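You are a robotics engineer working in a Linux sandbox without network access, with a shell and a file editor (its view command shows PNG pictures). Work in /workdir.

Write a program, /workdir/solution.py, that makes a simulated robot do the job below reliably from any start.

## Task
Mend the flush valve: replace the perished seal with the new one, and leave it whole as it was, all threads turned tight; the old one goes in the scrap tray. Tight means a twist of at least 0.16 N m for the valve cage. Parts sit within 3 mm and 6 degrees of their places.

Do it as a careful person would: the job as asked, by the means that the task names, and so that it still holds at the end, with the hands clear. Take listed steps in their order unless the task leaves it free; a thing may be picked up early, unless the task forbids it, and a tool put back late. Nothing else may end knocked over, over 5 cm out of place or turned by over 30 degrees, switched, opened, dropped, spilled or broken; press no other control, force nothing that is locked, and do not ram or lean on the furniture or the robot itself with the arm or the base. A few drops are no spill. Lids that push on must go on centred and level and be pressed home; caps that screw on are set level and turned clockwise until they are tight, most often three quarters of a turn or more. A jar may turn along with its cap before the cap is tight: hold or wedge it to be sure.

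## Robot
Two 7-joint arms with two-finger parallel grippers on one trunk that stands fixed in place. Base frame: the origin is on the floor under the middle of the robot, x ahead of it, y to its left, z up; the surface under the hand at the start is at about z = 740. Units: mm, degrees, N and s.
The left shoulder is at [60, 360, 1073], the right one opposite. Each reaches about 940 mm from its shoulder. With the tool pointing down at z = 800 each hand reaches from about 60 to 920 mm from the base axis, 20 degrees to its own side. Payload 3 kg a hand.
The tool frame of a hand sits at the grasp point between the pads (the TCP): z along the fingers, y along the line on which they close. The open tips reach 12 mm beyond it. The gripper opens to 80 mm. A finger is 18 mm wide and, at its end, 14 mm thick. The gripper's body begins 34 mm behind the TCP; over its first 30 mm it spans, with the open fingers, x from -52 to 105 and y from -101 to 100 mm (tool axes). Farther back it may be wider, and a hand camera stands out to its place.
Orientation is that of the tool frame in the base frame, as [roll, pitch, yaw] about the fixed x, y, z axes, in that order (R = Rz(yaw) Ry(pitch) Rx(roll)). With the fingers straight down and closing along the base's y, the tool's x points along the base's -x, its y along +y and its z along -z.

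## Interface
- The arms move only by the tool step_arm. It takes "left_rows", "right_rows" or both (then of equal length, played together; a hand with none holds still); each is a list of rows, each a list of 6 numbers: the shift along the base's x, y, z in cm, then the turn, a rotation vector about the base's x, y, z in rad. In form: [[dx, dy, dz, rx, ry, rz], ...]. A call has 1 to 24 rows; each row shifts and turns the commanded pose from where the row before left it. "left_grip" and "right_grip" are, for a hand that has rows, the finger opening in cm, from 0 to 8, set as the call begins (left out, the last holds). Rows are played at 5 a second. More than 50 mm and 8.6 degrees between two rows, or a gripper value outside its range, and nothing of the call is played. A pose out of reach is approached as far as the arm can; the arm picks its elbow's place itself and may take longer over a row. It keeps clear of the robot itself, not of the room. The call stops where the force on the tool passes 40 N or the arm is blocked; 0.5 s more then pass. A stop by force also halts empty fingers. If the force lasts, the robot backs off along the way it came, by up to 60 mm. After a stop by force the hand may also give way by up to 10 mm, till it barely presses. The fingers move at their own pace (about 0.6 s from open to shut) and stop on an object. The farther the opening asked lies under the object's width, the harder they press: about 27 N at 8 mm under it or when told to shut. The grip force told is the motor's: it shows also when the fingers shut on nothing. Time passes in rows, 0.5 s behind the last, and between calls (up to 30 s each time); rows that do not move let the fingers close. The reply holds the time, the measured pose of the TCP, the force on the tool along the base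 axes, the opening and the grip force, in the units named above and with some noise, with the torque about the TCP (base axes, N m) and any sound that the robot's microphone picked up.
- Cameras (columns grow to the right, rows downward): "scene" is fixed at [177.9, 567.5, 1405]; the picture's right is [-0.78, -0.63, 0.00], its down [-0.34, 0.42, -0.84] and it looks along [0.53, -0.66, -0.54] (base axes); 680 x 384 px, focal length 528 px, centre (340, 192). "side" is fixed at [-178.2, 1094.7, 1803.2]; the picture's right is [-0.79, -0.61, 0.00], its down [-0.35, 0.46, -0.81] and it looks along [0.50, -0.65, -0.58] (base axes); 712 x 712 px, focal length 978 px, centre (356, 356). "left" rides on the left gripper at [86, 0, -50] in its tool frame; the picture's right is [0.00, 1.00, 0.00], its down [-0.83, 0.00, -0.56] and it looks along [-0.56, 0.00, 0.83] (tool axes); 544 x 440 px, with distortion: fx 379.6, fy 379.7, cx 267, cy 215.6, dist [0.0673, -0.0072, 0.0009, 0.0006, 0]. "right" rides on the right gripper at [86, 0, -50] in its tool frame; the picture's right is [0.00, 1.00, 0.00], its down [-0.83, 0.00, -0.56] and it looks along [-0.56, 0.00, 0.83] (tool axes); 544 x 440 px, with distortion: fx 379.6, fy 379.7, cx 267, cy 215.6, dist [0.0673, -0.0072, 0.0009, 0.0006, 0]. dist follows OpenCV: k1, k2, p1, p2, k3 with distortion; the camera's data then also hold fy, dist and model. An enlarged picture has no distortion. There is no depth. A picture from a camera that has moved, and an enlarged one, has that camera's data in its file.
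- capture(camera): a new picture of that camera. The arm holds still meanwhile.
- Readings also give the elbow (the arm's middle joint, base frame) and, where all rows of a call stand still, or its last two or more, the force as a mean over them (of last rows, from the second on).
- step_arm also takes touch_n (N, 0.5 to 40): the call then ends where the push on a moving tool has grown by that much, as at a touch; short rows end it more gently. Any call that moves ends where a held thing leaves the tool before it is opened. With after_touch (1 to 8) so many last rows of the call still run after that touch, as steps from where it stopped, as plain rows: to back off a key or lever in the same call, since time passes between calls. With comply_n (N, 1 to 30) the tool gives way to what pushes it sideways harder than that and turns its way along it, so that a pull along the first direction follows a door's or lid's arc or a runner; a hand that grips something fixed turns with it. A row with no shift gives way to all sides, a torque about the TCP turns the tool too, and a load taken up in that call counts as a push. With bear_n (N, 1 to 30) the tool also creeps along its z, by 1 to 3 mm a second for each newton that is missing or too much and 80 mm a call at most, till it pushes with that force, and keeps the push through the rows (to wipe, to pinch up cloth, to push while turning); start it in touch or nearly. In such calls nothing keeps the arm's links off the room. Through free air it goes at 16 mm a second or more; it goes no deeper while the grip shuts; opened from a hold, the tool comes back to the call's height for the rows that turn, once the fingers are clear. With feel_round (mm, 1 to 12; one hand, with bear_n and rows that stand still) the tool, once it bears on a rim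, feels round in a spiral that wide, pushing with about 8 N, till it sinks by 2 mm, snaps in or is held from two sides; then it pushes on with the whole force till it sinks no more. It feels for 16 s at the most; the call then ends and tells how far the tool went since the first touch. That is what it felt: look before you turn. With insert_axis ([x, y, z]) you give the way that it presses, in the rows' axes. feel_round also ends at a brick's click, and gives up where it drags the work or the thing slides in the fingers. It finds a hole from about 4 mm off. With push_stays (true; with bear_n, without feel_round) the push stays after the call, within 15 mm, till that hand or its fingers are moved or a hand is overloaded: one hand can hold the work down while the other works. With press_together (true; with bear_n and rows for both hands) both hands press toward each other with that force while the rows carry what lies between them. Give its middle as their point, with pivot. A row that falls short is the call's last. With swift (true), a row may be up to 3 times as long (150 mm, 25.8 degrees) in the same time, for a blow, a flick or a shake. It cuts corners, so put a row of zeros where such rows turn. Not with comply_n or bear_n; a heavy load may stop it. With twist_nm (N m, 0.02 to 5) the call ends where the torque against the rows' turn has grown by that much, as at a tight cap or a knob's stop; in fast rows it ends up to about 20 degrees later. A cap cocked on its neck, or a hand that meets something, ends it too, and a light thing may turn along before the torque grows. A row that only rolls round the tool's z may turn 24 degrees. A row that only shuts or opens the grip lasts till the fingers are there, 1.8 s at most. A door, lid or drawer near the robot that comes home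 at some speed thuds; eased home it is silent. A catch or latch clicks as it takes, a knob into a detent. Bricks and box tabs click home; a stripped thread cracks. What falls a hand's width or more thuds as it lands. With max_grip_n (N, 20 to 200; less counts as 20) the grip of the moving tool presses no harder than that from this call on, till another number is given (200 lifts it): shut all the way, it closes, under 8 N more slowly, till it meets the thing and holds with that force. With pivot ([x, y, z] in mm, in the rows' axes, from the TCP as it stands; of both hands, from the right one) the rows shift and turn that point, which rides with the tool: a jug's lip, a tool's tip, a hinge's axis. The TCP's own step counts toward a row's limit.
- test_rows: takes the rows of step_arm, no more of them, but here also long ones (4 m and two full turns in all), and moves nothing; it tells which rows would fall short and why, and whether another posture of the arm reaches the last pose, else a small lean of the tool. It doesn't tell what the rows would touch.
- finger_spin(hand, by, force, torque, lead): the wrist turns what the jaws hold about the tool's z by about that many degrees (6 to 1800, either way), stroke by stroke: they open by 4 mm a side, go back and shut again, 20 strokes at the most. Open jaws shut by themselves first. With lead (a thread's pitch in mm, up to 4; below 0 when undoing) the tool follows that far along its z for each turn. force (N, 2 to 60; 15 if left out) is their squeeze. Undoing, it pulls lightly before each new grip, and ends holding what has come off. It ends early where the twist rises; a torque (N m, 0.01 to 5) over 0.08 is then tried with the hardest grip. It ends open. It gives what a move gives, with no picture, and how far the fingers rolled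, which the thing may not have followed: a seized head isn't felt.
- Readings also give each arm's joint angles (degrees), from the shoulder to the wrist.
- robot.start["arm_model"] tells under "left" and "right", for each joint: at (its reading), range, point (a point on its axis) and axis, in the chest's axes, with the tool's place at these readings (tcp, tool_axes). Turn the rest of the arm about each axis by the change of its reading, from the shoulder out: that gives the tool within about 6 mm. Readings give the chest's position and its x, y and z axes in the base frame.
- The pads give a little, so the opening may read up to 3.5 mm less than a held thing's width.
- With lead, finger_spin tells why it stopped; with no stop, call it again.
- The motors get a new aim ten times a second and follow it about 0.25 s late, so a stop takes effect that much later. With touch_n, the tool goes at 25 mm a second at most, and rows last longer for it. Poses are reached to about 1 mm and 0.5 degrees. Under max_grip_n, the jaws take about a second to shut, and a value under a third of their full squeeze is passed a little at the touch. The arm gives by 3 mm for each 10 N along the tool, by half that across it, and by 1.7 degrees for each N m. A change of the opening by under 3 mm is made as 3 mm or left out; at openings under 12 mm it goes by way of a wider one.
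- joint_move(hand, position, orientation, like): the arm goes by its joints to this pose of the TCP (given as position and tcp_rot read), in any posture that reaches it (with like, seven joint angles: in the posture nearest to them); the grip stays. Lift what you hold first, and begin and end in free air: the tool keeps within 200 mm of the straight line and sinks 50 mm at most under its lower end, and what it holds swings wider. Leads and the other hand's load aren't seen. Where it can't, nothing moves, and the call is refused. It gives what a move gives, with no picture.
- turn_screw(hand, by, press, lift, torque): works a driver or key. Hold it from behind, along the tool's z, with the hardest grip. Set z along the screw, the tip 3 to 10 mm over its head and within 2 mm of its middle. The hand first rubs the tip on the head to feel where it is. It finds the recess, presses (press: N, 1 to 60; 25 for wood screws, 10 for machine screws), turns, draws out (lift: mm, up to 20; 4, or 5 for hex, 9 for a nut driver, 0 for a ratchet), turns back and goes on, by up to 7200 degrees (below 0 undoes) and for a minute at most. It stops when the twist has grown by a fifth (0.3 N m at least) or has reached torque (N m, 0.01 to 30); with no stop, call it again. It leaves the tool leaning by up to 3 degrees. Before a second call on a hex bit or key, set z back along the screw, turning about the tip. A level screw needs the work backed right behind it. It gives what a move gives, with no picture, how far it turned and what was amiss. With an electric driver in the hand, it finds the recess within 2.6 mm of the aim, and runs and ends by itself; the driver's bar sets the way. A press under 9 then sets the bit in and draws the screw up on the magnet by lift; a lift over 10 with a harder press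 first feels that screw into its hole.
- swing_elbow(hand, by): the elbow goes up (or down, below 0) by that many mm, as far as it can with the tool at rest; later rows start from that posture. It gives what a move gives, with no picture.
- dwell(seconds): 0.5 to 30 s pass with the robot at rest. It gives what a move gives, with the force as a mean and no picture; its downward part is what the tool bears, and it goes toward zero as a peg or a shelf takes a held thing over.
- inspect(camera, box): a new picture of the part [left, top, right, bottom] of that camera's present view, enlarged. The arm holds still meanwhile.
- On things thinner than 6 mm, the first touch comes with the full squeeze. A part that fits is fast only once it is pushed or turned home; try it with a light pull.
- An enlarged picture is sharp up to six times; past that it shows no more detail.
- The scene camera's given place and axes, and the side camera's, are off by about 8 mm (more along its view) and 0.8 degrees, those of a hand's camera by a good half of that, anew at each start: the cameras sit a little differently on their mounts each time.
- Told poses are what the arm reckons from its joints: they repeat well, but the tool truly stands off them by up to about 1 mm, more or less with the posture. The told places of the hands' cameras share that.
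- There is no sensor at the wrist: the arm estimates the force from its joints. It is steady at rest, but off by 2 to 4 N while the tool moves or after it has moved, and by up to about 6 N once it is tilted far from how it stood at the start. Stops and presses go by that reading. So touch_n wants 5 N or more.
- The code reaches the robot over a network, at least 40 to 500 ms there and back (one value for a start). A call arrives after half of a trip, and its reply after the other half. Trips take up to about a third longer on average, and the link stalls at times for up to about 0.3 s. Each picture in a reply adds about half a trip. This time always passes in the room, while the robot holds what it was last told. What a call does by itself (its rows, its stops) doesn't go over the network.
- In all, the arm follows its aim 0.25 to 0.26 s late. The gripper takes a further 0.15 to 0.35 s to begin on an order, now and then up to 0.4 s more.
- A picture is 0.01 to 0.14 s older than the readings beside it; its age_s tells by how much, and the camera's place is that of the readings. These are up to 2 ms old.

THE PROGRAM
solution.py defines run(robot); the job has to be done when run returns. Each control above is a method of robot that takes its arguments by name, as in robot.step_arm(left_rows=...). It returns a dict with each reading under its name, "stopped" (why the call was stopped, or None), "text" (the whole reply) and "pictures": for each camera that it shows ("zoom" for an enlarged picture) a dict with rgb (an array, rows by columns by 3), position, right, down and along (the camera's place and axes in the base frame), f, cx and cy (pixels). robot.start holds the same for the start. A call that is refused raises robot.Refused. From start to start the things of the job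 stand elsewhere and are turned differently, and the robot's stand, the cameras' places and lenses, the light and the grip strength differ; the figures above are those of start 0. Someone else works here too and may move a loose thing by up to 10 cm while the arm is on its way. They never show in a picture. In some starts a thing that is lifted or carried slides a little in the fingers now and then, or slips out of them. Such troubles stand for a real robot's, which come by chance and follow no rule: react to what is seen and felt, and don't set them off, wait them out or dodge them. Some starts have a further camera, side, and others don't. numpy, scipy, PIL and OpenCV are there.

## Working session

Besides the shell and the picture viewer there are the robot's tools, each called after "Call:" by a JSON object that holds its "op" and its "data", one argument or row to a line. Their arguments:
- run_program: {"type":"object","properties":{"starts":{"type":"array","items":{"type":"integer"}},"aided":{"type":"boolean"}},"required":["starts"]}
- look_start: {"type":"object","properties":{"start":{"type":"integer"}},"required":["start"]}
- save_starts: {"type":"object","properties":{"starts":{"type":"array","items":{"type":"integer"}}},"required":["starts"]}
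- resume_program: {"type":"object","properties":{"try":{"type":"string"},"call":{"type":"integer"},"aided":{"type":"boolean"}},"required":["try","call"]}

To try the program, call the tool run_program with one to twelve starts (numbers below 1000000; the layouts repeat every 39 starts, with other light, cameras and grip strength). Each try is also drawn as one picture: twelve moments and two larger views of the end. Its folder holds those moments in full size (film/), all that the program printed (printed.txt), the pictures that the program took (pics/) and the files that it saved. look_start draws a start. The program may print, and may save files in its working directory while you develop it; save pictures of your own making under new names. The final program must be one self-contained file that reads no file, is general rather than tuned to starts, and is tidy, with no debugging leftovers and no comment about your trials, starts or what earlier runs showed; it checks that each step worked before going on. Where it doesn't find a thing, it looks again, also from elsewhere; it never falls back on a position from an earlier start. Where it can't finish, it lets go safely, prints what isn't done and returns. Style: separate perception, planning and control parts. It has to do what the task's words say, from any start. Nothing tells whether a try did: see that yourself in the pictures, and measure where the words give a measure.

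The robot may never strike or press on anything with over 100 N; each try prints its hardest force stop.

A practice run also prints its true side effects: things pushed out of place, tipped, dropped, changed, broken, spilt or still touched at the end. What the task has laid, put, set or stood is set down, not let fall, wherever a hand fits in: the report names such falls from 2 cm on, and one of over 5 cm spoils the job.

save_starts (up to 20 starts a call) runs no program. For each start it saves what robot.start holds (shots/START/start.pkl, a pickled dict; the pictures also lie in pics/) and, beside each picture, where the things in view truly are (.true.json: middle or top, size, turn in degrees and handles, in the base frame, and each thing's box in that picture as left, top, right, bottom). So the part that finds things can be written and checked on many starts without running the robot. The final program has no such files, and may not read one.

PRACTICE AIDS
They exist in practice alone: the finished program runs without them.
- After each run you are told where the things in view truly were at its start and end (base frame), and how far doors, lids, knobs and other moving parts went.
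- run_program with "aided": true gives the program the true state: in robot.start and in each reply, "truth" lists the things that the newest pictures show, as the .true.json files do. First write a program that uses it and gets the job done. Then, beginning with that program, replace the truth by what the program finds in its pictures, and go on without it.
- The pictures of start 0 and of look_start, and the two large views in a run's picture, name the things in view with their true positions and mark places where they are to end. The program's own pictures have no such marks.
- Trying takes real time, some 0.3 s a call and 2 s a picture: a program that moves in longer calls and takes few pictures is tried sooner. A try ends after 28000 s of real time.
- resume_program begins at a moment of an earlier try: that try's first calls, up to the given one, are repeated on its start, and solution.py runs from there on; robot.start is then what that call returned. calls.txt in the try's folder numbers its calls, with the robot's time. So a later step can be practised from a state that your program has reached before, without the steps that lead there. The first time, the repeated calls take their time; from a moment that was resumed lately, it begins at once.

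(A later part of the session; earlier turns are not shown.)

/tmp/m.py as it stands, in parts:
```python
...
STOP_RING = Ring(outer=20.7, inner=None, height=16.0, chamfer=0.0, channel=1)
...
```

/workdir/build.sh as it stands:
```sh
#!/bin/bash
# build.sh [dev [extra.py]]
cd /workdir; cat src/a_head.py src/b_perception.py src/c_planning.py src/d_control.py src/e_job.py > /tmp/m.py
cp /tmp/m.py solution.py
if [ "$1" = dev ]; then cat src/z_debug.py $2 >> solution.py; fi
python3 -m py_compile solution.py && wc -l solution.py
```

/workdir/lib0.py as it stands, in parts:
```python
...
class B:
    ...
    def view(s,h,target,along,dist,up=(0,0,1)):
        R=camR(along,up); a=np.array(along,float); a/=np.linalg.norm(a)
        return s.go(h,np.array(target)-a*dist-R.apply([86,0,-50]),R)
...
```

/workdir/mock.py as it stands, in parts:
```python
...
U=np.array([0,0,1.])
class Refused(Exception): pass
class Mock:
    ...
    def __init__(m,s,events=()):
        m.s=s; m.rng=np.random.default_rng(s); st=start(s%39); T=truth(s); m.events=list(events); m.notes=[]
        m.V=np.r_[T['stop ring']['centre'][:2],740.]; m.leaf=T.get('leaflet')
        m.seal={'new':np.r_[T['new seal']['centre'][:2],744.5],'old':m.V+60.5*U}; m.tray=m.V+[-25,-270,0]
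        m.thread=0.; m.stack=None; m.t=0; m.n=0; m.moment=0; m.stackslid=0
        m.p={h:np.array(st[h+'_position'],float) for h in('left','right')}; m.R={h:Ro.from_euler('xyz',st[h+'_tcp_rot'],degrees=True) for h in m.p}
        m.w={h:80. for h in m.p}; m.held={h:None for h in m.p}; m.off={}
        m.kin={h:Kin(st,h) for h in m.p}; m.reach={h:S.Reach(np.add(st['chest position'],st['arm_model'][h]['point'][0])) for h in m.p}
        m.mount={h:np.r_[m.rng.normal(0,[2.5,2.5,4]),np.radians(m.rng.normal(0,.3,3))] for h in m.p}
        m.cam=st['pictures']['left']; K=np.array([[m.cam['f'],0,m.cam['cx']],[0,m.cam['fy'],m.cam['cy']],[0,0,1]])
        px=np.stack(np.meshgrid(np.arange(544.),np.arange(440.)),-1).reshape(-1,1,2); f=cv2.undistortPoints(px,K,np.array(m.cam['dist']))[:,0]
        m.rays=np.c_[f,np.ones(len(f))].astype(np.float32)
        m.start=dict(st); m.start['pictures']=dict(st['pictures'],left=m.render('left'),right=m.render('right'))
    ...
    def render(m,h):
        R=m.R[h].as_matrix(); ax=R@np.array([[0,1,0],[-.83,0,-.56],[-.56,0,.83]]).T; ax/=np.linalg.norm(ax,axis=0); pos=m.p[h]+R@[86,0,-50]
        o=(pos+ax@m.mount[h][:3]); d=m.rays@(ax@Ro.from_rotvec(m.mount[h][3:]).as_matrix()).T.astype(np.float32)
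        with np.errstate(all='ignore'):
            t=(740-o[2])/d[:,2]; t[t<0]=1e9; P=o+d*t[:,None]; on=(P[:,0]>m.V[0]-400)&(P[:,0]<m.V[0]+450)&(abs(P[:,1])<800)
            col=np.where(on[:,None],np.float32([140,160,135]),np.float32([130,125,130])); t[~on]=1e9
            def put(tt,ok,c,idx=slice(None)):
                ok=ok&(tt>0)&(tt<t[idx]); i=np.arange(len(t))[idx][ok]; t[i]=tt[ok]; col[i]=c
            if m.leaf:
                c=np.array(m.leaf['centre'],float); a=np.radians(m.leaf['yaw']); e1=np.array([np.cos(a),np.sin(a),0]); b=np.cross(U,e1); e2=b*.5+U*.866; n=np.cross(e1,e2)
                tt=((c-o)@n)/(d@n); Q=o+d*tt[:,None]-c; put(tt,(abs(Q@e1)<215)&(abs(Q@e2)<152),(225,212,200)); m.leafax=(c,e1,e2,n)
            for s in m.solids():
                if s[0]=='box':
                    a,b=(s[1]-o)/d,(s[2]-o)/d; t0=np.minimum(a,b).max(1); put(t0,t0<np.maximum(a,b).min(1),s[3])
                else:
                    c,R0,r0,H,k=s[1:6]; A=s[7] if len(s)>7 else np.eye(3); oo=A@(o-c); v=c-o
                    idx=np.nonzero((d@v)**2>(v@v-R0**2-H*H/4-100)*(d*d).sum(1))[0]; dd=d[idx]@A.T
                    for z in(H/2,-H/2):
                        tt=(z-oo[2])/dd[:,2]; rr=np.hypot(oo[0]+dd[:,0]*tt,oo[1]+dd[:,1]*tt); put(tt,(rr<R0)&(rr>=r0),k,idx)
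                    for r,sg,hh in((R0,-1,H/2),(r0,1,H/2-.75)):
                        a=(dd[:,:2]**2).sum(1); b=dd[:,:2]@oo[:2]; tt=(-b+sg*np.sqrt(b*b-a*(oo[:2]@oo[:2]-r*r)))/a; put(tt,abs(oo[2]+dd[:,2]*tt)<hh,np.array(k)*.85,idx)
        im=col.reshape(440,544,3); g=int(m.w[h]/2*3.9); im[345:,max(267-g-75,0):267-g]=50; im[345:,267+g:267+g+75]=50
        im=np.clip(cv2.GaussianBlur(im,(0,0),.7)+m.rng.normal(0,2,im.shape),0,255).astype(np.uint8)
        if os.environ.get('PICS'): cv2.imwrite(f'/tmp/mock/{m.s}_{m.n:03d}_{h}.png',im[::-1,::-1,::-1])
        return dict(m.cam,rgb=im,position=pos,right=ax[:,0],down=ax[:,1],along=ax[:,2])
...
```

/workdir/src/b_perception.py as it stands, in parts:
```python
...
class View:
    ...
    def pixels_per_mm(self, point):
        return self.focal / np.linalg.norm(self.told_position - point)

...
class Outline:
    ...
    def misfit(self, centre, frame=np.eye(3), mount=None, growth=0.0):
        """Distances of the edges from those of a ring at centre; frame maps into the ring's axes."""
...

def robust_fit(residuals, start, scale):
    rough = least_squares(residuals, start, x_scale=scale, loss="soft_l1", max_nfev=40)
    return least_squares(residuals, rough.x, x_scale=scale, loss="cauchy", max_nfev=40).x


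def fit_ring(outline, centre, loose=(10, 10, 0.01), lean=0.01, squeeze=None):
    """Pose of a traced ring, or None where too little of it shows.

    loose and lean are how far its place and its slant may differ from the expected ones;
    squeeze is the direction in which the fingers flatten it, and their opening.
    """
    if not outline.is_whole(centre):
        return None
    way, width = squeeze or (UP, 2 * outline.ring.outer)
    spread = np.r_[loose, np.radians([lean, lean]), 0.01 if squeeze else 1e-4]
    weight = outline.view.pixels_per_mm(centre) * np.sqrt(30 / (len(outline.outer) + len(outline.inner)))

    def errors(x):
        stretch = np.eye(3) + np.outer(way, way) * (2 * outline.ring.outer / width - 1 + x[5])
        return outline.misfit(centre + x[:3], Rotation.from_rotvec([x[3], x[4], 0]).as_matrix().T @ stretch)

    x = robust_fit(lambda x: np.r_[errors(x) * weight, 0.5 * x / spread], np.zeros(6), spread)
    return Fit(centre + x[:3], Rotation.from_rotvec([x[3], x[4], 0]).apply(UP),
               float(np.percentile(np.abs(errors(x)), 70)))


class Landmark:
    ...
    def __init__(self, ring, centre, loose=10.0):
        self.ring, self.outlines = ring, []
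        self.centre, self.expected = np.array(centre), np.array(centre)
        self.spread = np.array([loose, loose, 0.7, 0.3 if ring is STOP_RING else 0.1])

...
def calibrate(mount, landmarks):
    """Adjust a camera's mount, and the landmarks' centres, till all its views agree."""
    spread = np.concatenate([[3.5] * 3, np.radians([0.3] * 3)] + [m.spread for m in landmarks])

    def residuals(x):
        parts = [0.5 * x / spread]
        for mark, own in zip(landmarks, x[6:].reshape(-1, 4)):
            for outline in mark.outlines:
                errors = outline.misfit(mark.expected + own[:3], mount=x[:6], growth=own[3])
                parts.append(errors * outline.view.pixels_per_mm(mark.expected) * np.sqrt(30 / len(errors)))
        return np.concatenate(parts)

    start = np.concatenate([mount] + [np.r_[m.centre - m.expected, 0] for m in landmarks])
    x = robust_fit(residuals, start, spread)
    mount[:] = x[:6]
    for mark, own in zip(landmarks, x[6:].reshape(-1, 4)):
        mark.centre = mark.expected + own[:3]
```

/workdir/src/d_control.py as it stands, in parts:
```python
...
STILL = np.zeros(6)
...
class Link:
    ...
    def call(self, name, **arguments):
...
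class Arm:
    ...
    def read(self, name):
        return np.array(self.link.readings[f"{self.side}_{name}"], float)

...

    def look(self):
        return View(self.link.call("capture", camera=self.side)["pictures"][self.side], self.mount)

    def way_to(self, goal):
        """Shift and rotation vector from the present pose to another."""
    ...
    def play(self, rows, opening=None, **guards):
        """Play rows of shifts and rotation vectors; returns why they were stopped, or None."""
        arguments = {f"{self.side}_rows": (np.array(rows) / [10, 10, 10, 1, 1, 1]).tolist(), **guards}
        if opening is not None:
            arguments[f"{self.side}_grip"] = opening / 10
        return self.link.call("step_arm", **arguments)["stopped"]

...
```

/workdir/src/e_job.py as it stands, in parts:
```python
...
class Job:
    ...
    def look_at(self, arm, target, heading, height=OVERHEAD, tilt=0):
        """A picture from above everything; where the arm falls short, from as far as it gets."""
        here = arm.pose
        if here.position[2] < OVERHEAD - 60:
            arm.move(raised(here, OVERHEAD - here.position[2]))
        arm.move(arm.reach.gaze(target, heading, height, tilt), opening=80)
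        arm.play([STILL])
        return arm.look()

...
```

```bash
cd /workdir && grep -o "lealeaf[^ ]*" runs/017_*/log.txt | sort -u | tr '\n' ' '; grep -A45 "== fetch_new" /tmp/mock/0/log.txt | head -60 | sed 's/F=\[0,0,0\] Mz=0 //; s/q=\[0,0,0,0,0,0,0\]//' | cut -c1-150; grep -A30 "== fetch_new" /tmp/mock/21/log.txt | head -8
```

```text
runs/017_start0/log.txt:lealeaf[1039,16,873]y-91t0 runs/017_start12/log.txt:lealeaf[1021,110,873]y-89t0 runs/017_start13/log.txt:lealeaf[1068,161,873]y-92t0 runs/017_start18/log.txt:lealeaf[866,43,873]y-74t0 runs/017_start21/log.txt:lealeaf[953,150,873]y-88t0 runs/017_start23/log.txt:lealeaf[921,65,873]y-93t0 runs/017_start24/log.txt:lealeaf[940,-26,873]y-90t0 runs/017_start26/log.txt:lealeaf[980,172,873]y-85t0 runs/017_start29/log.txt:lealeaf[1074,23,873]y-77t0 runs/017_start33/log.txt:lealeaf[921,-48,873]y-101t0 runs/017_start6/log.txt:lealeaf[911,233,873]y-96t0 runs/017_start7/log.txt:lealeaf[1047,-21,873]y-87t0 == fetch_new_seal (call 88, t=164.1)
== stand_astride (call 88, t=164.1)
   -> plan_grip: G[536.99  46.25 753.5 ]h-43t0
[89] 165.9 step l n5 g69.0 p=[537.0,46.2,833.5] h=-43.3 tl=0.0 w=69.0/0   
[90] 166.2 capt l n0 p=[537.0,46.2,833.5] h=-43.3 tl=0.0 w=69.0/0  
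   -> spot_seal: [537.21  46.91 744.5 ]
   -> fit_ring: F[538.34  45.68 744.31]lean0.0e0.13
   -> calibrate: [ 0.33 -0.06  2.62][ 0.02 -0.17  0.11] [709.99 -20.   874.41]x5 [538.41  45.62 744.3 ]x1
[91] 168.2 step l n6 p=[538.4,45.7,753.5] h=-43.3 tl=0.0 w=69.0/0   
[92] 168.5 capt l n0 p=[538.4,45.7,753.5] h=-43.3 tl=0.0 w=69.0/0  
   -> fit_ring: F[538.37  45.65 744.6 ]lean0.0e0.24
   -> calibrate: [ 0.34 -0.51  3.22][-0.06 -0.17  0.15] [709.99 -20.01 873.92]x5 [538.5   45.52 743.89]x2
   -> stand_astride: (G[536.99  46.25 753.5 ]h-43t0,[538.5   45.52 743.89])
[93] 169.5 step l n1 g52.0 p=[538.4,45.7,753.5] h=-43.3 tl=0.0 w=52.0/27   
[94] 171.3 step l n5 p=[538.4,45.7,788.5] h=-43.3 tl=0.0 w=52.0/27   
[95] 171.6 capt l n0 p=[538.4,45.7,788.5] h=-43.3 tl=0.0 w=52.0/27  
   -> fit_ring: F[535.93  48.01 781.2 ]lean2.7e0.19
   -> seal_in_hand: [ 3.39 -0.01  7.3 ]
   -> plan_grip: G[709.99 -20.01 809.5 ]h-55t0
   -> fetch_new_seal: ([ 3.39 -0.01  7.3 ],0)
== lower_on_seat (call 95, t=171.6)
   -> plan_grip: G[709.99 -20.01 809.5 ]h-55t0
[96] 172.8 step l n2 p=[538.4,45.7,835.0] h=-43.3 tl=0.0 w=52.0/27   
[97] 175.2 step l n8 p=[711.9,-22.8,835.0] h=-55.3 tl=0.0 w=52.0/27   
[98] 176.2 step l n1 p=[711.9,-22.8,831.8] h=-55.3 tl=0.0 w=52.0/27   
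[99] 176.5 capt l n0 p=[711.9,-22.8,831.8] h=-55.3 tl=0.0 w=52.0/27  
   -> fit_ring: F[709.95 -19.88 824.61]lean2.8e0.18
   -> seal_in_hand: [3.51 0.06 7.19]
[100] 177.9 step l n3 p=[712.0,-22.9,818.7] h=-55.3 tl=0.0 w=52.0/27   
[101] 179.2 step l n6 p=[712.0,-23.0,815.0] h=-55.3 tl=0.0 w=52.0/27  touch 
[102] 180.6 step l n3 p=[711.9,-22.9,831.7] h=-55.3 tl=0.0 w=52.0/27   
[103] 180.9 capt l n0 p=[711.9,-22.9,831.7] h=-55.3 tl=0.0 w=52.0/27  
   -> fit_ring: F[709.92 -19.94 824.52]lean2.8e0.19
   -> seal_in_hand: [3.56 0.05 7.18]
[104] 182.3 step l n3 p=[713.5,-22.9,818.7] h=-55.3 tl=0.0 w=52.0/27   
[105] 183.5 step l n6 p=[713.5,-23.0,815.0] h=-55.3 tl=0.0 w=52.0/27  touch 
[106] 184.9 step l n3 p=[713.4,-22.9,831.7] h=-55.3 tl=0.0 w=52.0/27   
[107] 185.2 capt l n0 p=[713.4,-22.9,831.7] h=-55.3 tl=0.0 w=52.0/27  
   -> fit_ring: F[711.45 -20.05 824.47]lean2.8e0.16
   -> seal_in_hand: [3.45 0.02 7.23]
[108] 186.6 step l n3 p=[710.5,-22.9,818.7] h=-55.3 tl=0.0 w=52.0/27   
[109] 187.9 step l n6 p=[710.5,-22.9,815.1] h=-55.3 tl=0.0 w=52.0/27  touch 
[110] 189.3 step l n3 p=[710.4,-22.9,831.7] h=-55.3 tl=0.0 w=52.0/27   
[111] 189.6 capt l n0 p=[710.4,-22.9,831.7] h=-55.3 tl=0.0 w=52.0/27  
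   -> fit_ring: F[708.42 -19.97 824.46]lean2.8e0.17
   -> seal_in_hand: [3.54 0.04 7.24]
--
== fetch_new_seal (call 125, t=207.5)
== stand_astride (call 125, t=207.5)
   -> plan_grip: G[548.56 132.   753.5 ]h-45t0
[126] 208.5 step l n1 g69.0 p=[548.6,132.0,833.5] h=-45.0 tl=0.0 w=69.0/0   
[127] 208.8 capt l n0 p=[548.6,132.0,833.5] h=-45.0 tl=0.0 w=69.0/0  
   -> spot_seal: [548.34 131.33 744.5 ]
   -> fit_ring: F[550.07 129.89 743.83]lean0.0e0.12
   -> calibrate: [ 0.33 -0.06  2.62][ 0.02 -0.17  0.12] [709.99 -20.   874.41]x5 [550.03 129.92 744.28]x1
[128] 210.8 step l n6 p=[550.0,130.0,753.5] h=-45.0 tl=0.0 w=69.0/0   
[129] 211.1 capt l n0 p=[550.0,130.0,753.5] h=-45.0 tl=0.0 w=69.0/0  
   -> fit_ring: F[549.99 129.96 744.6 ]lean0.0e0.23
   -> calibrate: [ 0.34 -0.52  3.24][-0.06 -0.17  0.16] [709.99 -20.01 873.91]x5 [550.12 129.82 743.87]x2
   -> stand_astride: (G[548.56 132.   753.5 ]h-45t0,[550.12 129.82 743.87])
== fetch_new_seal (call 95, t=171.7)
== stand_astride (call 95, t=171.7)
   -> plan_grip: None
[96] 172.7 step l n1 g70.0 p=[535.0,130.0,833.5] h=-125.8 tl=0.0 F=[0,0,0] Mz=0 w=70.0/0 q=[0,0,0,0,0,0,0]  
[97] 174.7 step l n6 p=[535.0,130.0,1040.0] h=-125.8 tl=0.0 F=[0,0,0] Mz=0 w=70.0/0 q=[0,0,0,0,0,0,0]  
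== return_stack (call 97, t=174.7)
[98] 177.1 step l n8 g80.0 p=[594.1,311.1,1011.3] h=-70.0 tl=25.0 F=[0,0,0] Mz=0 w=80.0/0 q=[0,0,0,0,0,0,0]  
[99] 177.4 capt l n0 p=[594.1,311.1,1011.3] h=-70.0 tl=25.0 F=[0,0,0] Mz=0 w=80.0/0  
```

```bash
cd /workdir && ls runs/014*/pics | head -40 | tr '\n' ' '; ls runs | tr '\n' ' '; ls runs/015*/pics/*.png | wc -l; python3 - <<'E'
import cv2,numpy as np,glob
fs=['/tmp/mock/0_089_left.png','/tmp/mock/0_091_left.png','/tmp/mock/0_094_left.png','/tmp/mock/0_098_left.png']
cv2.imwrite('/tmp/a.png',np.hstack([cv2.resize(cv2.imread(f),(400,324)) for f in fs]))
E
```

```text
000_left.json 000_left.png 000_right.json 000_right.png 000_scene.json 000_scene.png 000_side.json 000_side.png 091_left.json 091_left.png 104_left.json 104_left.png 106_left.json 106_left.png 114_left.json 114_left.png 126_left.json 126_left.png 133_left.json 133_left.png 217_right.json 217_right.png 228_scene.json 228_scene.png 003_start0 004_start0 005_start0 006_start0 007_start0 008_start0 009_start0 010_start0 011_start0 012_start0 013_start0 014_start0 015_start11 015_start12 015_start15 015_start18 015_start23 015_start25 015_start27 015_start7 016_start11 016_start15 016_start27 016_start7 017_start0 017_start12 017_start13 017_start18 017_start21 017_start23 017_start24 017_start26 017_start29 017_start33 017_start6 017_start7 108
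```

View /tmp/a.png

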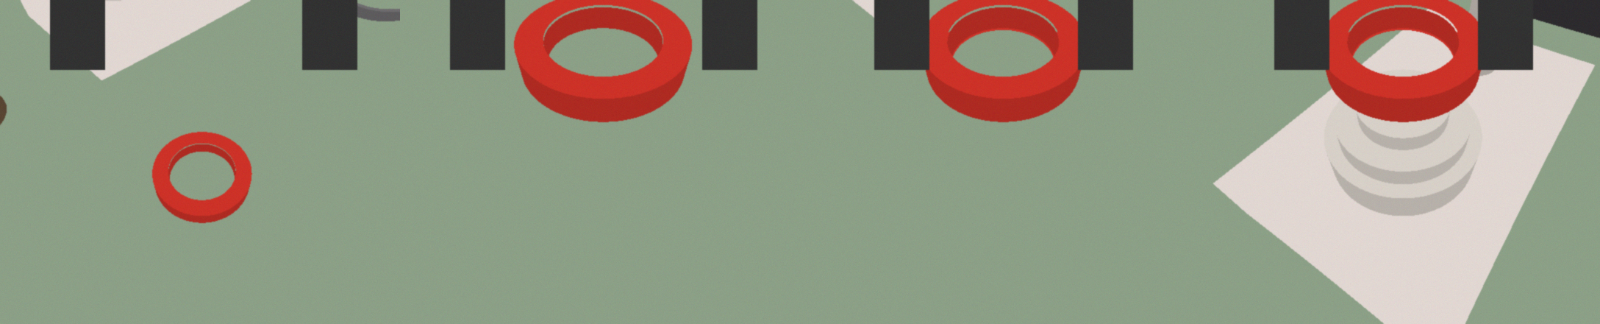

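```bash
cd /workdir && python3 - <<'E'
import re
p='src/b_perception.py'; s=open(p).read()
s=s.replace('''def robust_fit(residuals, start, scale):
    rough = least_squares(residuals, start, x_scale=scale, loss="soft_l1", max_nfev=40)
    return least_squares(residuals, rough.x, x_scale=scale, loss="cauchy", max_nfev=40).x
''','''def robust_fit(misfits, start, spread):
    """Unknowns, each near zero within its spread, for which several outlines fit best.

    misfits gives the errors of each outline in pixels; stray edges count for less and less.
    """
    def residuals(x, tolerance):
        damped = [np.sign(e) * tolerance * np.sqrt(np.log1p((e / tolerance) ** 2) * 30 / len(e)) for e in misfits(x)]
        return np.concatenate([0.5 * x / spread] + damped)

    for tolerance in (6.0, 2.0, 0.8):
        start = least_squares(residuals, start, x_scale=spread, args=(tolerance,), max_nfev=25).x
    return start
''')
s=s.replace('''    weight = outline.view.pixels_per_mm(centre) * np.sqrt(30 / (len(outline.outer) + len(outline.inner)))
''','')
s=s.replace('''    x = robust_fit(lambda x: np.r_[errors(x) * weight, 0.5 * x / spread], np.zeros(6), spread)
''','''    x = robust_fit(lambda x: [errors(x) * outline.view.pixels_per_mm(centre)], np.zeros(6), spread)
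''')
s=s.replace('''    def residuals(x):
        parts = [0.5 * x / spread]
        for mark, own in zip(landmarks, x[6:].reshape(-1, 4)):
            for outline in mark.outlines:
                errors = outline.misfit(mark.expected + own[:3], mount=x[:6], growth=own[3])
                parts.append(errors * outline.view.pixels_per_mm(mark.expected) * np.sqrt(30 / len(errors)))
        return np.concatenate(parts)
''','''    def misfits(x):
        return [outline.misfit(mark.expected + own[:3], mount=x[:6], growth=own[3])
                * outline.view.pixels_per_mm(mark.expected)
                for mark, own in zip(landmarks, x[6:].reshape(-1, 4)) for outline in mark.outlines]
''').replace("x = robust_fit(residuals, start, spread)\n    mount","x = robust_fit(misfits, start, spread)\n    mount")
s=s.replace("np.array([loose, loose, 0.7, 0.3 if ring is STOP_RING else 0.1])","np.array([loose, loose, 0.5, 0.1])")
open(p,'w').write(s)
p='src/d_control.py'; s=open(p).read()
s=s.replace('''    def look(self):
''','''    def look(self):
        """A picture from the hand's camera, once the arm has settled."""
        self.link.call("dwell", seconds=0.5)
''')
open(p,'w').write(s)
p='src/e_job.py'; s=open(p).read()
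s=s.replace("        arm.play([STILL])\n        return arm.look()","        return arm.look()")
open(p,'w').write(s)
s=open('mock.py').read().replace("g=int(m.w[h]/2*3.9)","g=int(m.w[h]/2*4.5)")
s=s.replace("m.leaf=T.get('leaflet')","m.leaf=T.get('leaflet') or (lambda l:dict(centre=[l[0],l[1],873],yaw=l[2]))(LEAF.get(s%39,(m.V[0]+290,m.V[1]+60,-90)))")
s=s.replace("class Refused","LEAF={0:(1039,16,-91),12:(1021,110,-89),13:(1068,161,-92),21:(953,150,-88),23:(921,65,-93),24:(940,-26,-90),26:(980,172,-85),29:(1074,23,-77),33:(921,-48,-101),6:(911,233,-96),7:(1047,-21,-87)}\nclass Refused",1)
open('mock.py','w').write(s)
E
./build.sh dev; ls runs/016_start11/pics/*.png runs/016_start11/ | tr '\n' ' '; cat runs/016_start11/printed.txt | cut -c1-200 | head -30;  ls runs/015_start11/pics/*.png | xargs -n1 basename| tr '\n' ' '; grep -n -i seal runs/015_start11/printed.txt | cut -c1-200 | head
```

```text
1313 solution.py
runs/016_start11/pics/000_left.png runs/016_start11/pics/000_right.png runs/016_start11/pics/000_scene.png runs/016_start11/pics/000_side.png  runs/016_start11/: calls.txt film film.png pics printed.txt solution.py 72:71.9/71.9@1.1 53:53.1/53.1@2.4 72:71.9/71.9@3.7 53:53.1/53.1@5.0 66:66.0/66.0@6.3 53:53.1/53.1@7.6 60:60.1/60.1@8.9 53:53.1/53.1@10.0 57:57.1/57.1@11.1 52:52.1/52.1@12.4 72:71.9/71.9@13.7 51:51.2/5
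72:71.9@21.4 53:53.1@24.1 72:71.9@26.8 53:53.1@29.5
ght_width: 53.1
right_grasp_force: 0.0
right_joint angles: [9.8, -2.4, 4.9, 107.6, 0.2, 74.8, 14.6]
right_elbow: [127.1, -341.0, 1391.9]
left joints allow a turn about the tool's z of: [220.0, -110.0]
chest position: [-0.0, 0.2, 1073.1]
chest axes: [[1.0, 0.0, 0.0], [0.0, 1.0, 0.0], [0.0, 0.0, 1.0]]
000_left.png 000_right.png 000_scene.png 000_side.png 002_left.png 003_right.png 005_left.png 006_right.png 009_left.png 011_left.png 015_left.png 017_left.png 019_left.png 023_left.png 1:[0]  t=1.9 l p=[607.4, 170.2, 1135.1] yd=0.2 tl=9.9 F=[-1.8, 1.3, -0.6] M=[-0.13, -0.24, 0.17] w=79.9 g=0.1  newseal[628,230,744]y-119t0
2:[0]  t=1.9 r p=[522.0, -15.6, 1093.9] yd=34.8 tl=25.0 F=[-2.1, -0.9, 1.4] M=[0.08, -0.13, -0.11] w=79.9 g=0.1  newseal[628,230,744]y-119t0
3:   truth: new seal [628.0, 230.0, 744.0] y-119.0 t0
4:   truth: new seal [628.0, 230.0, 744.0] y-119.0 t0
5:[2]  t=4.4 l p=[621.6, 43.2, 992.5] yd=15.0 tl=12.1 F=[-0.4, 0.1, -1.0] M=[-0.14, -0.09, 0.02] w=79.9 g=0.1  newseal[628,230,744]y-119t0
6:[2]  t=4.4 r p=[535.0, -190.6, 1020.6] yd=0.1 tl=0.2 F=[-1.5, -0.4, 0.3] M=[-0.08, -0.02, 0.02] w=79.9 g=0.0  newseal[628,230,744]y-119t0
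7:   truth: new seal [628.0, 230.0, 744.0] y-119.0 t0
8:   truth: new seal [628.0, 230.0, 744.0] y-119.0 t0
9:[5]  t=6.8 l p=[598.3, 149.4, 970.2] yd=-30.1 tl=10.3 F=[-0.9, -1.0, 1.3] M=[0.16, -0.26, 0.03] w=79.9 g=0.0  newseal[628,230,744]y-119t0
10:   truth: new seal [628.0, 230.0, 744.0] y-119.0 t0
```

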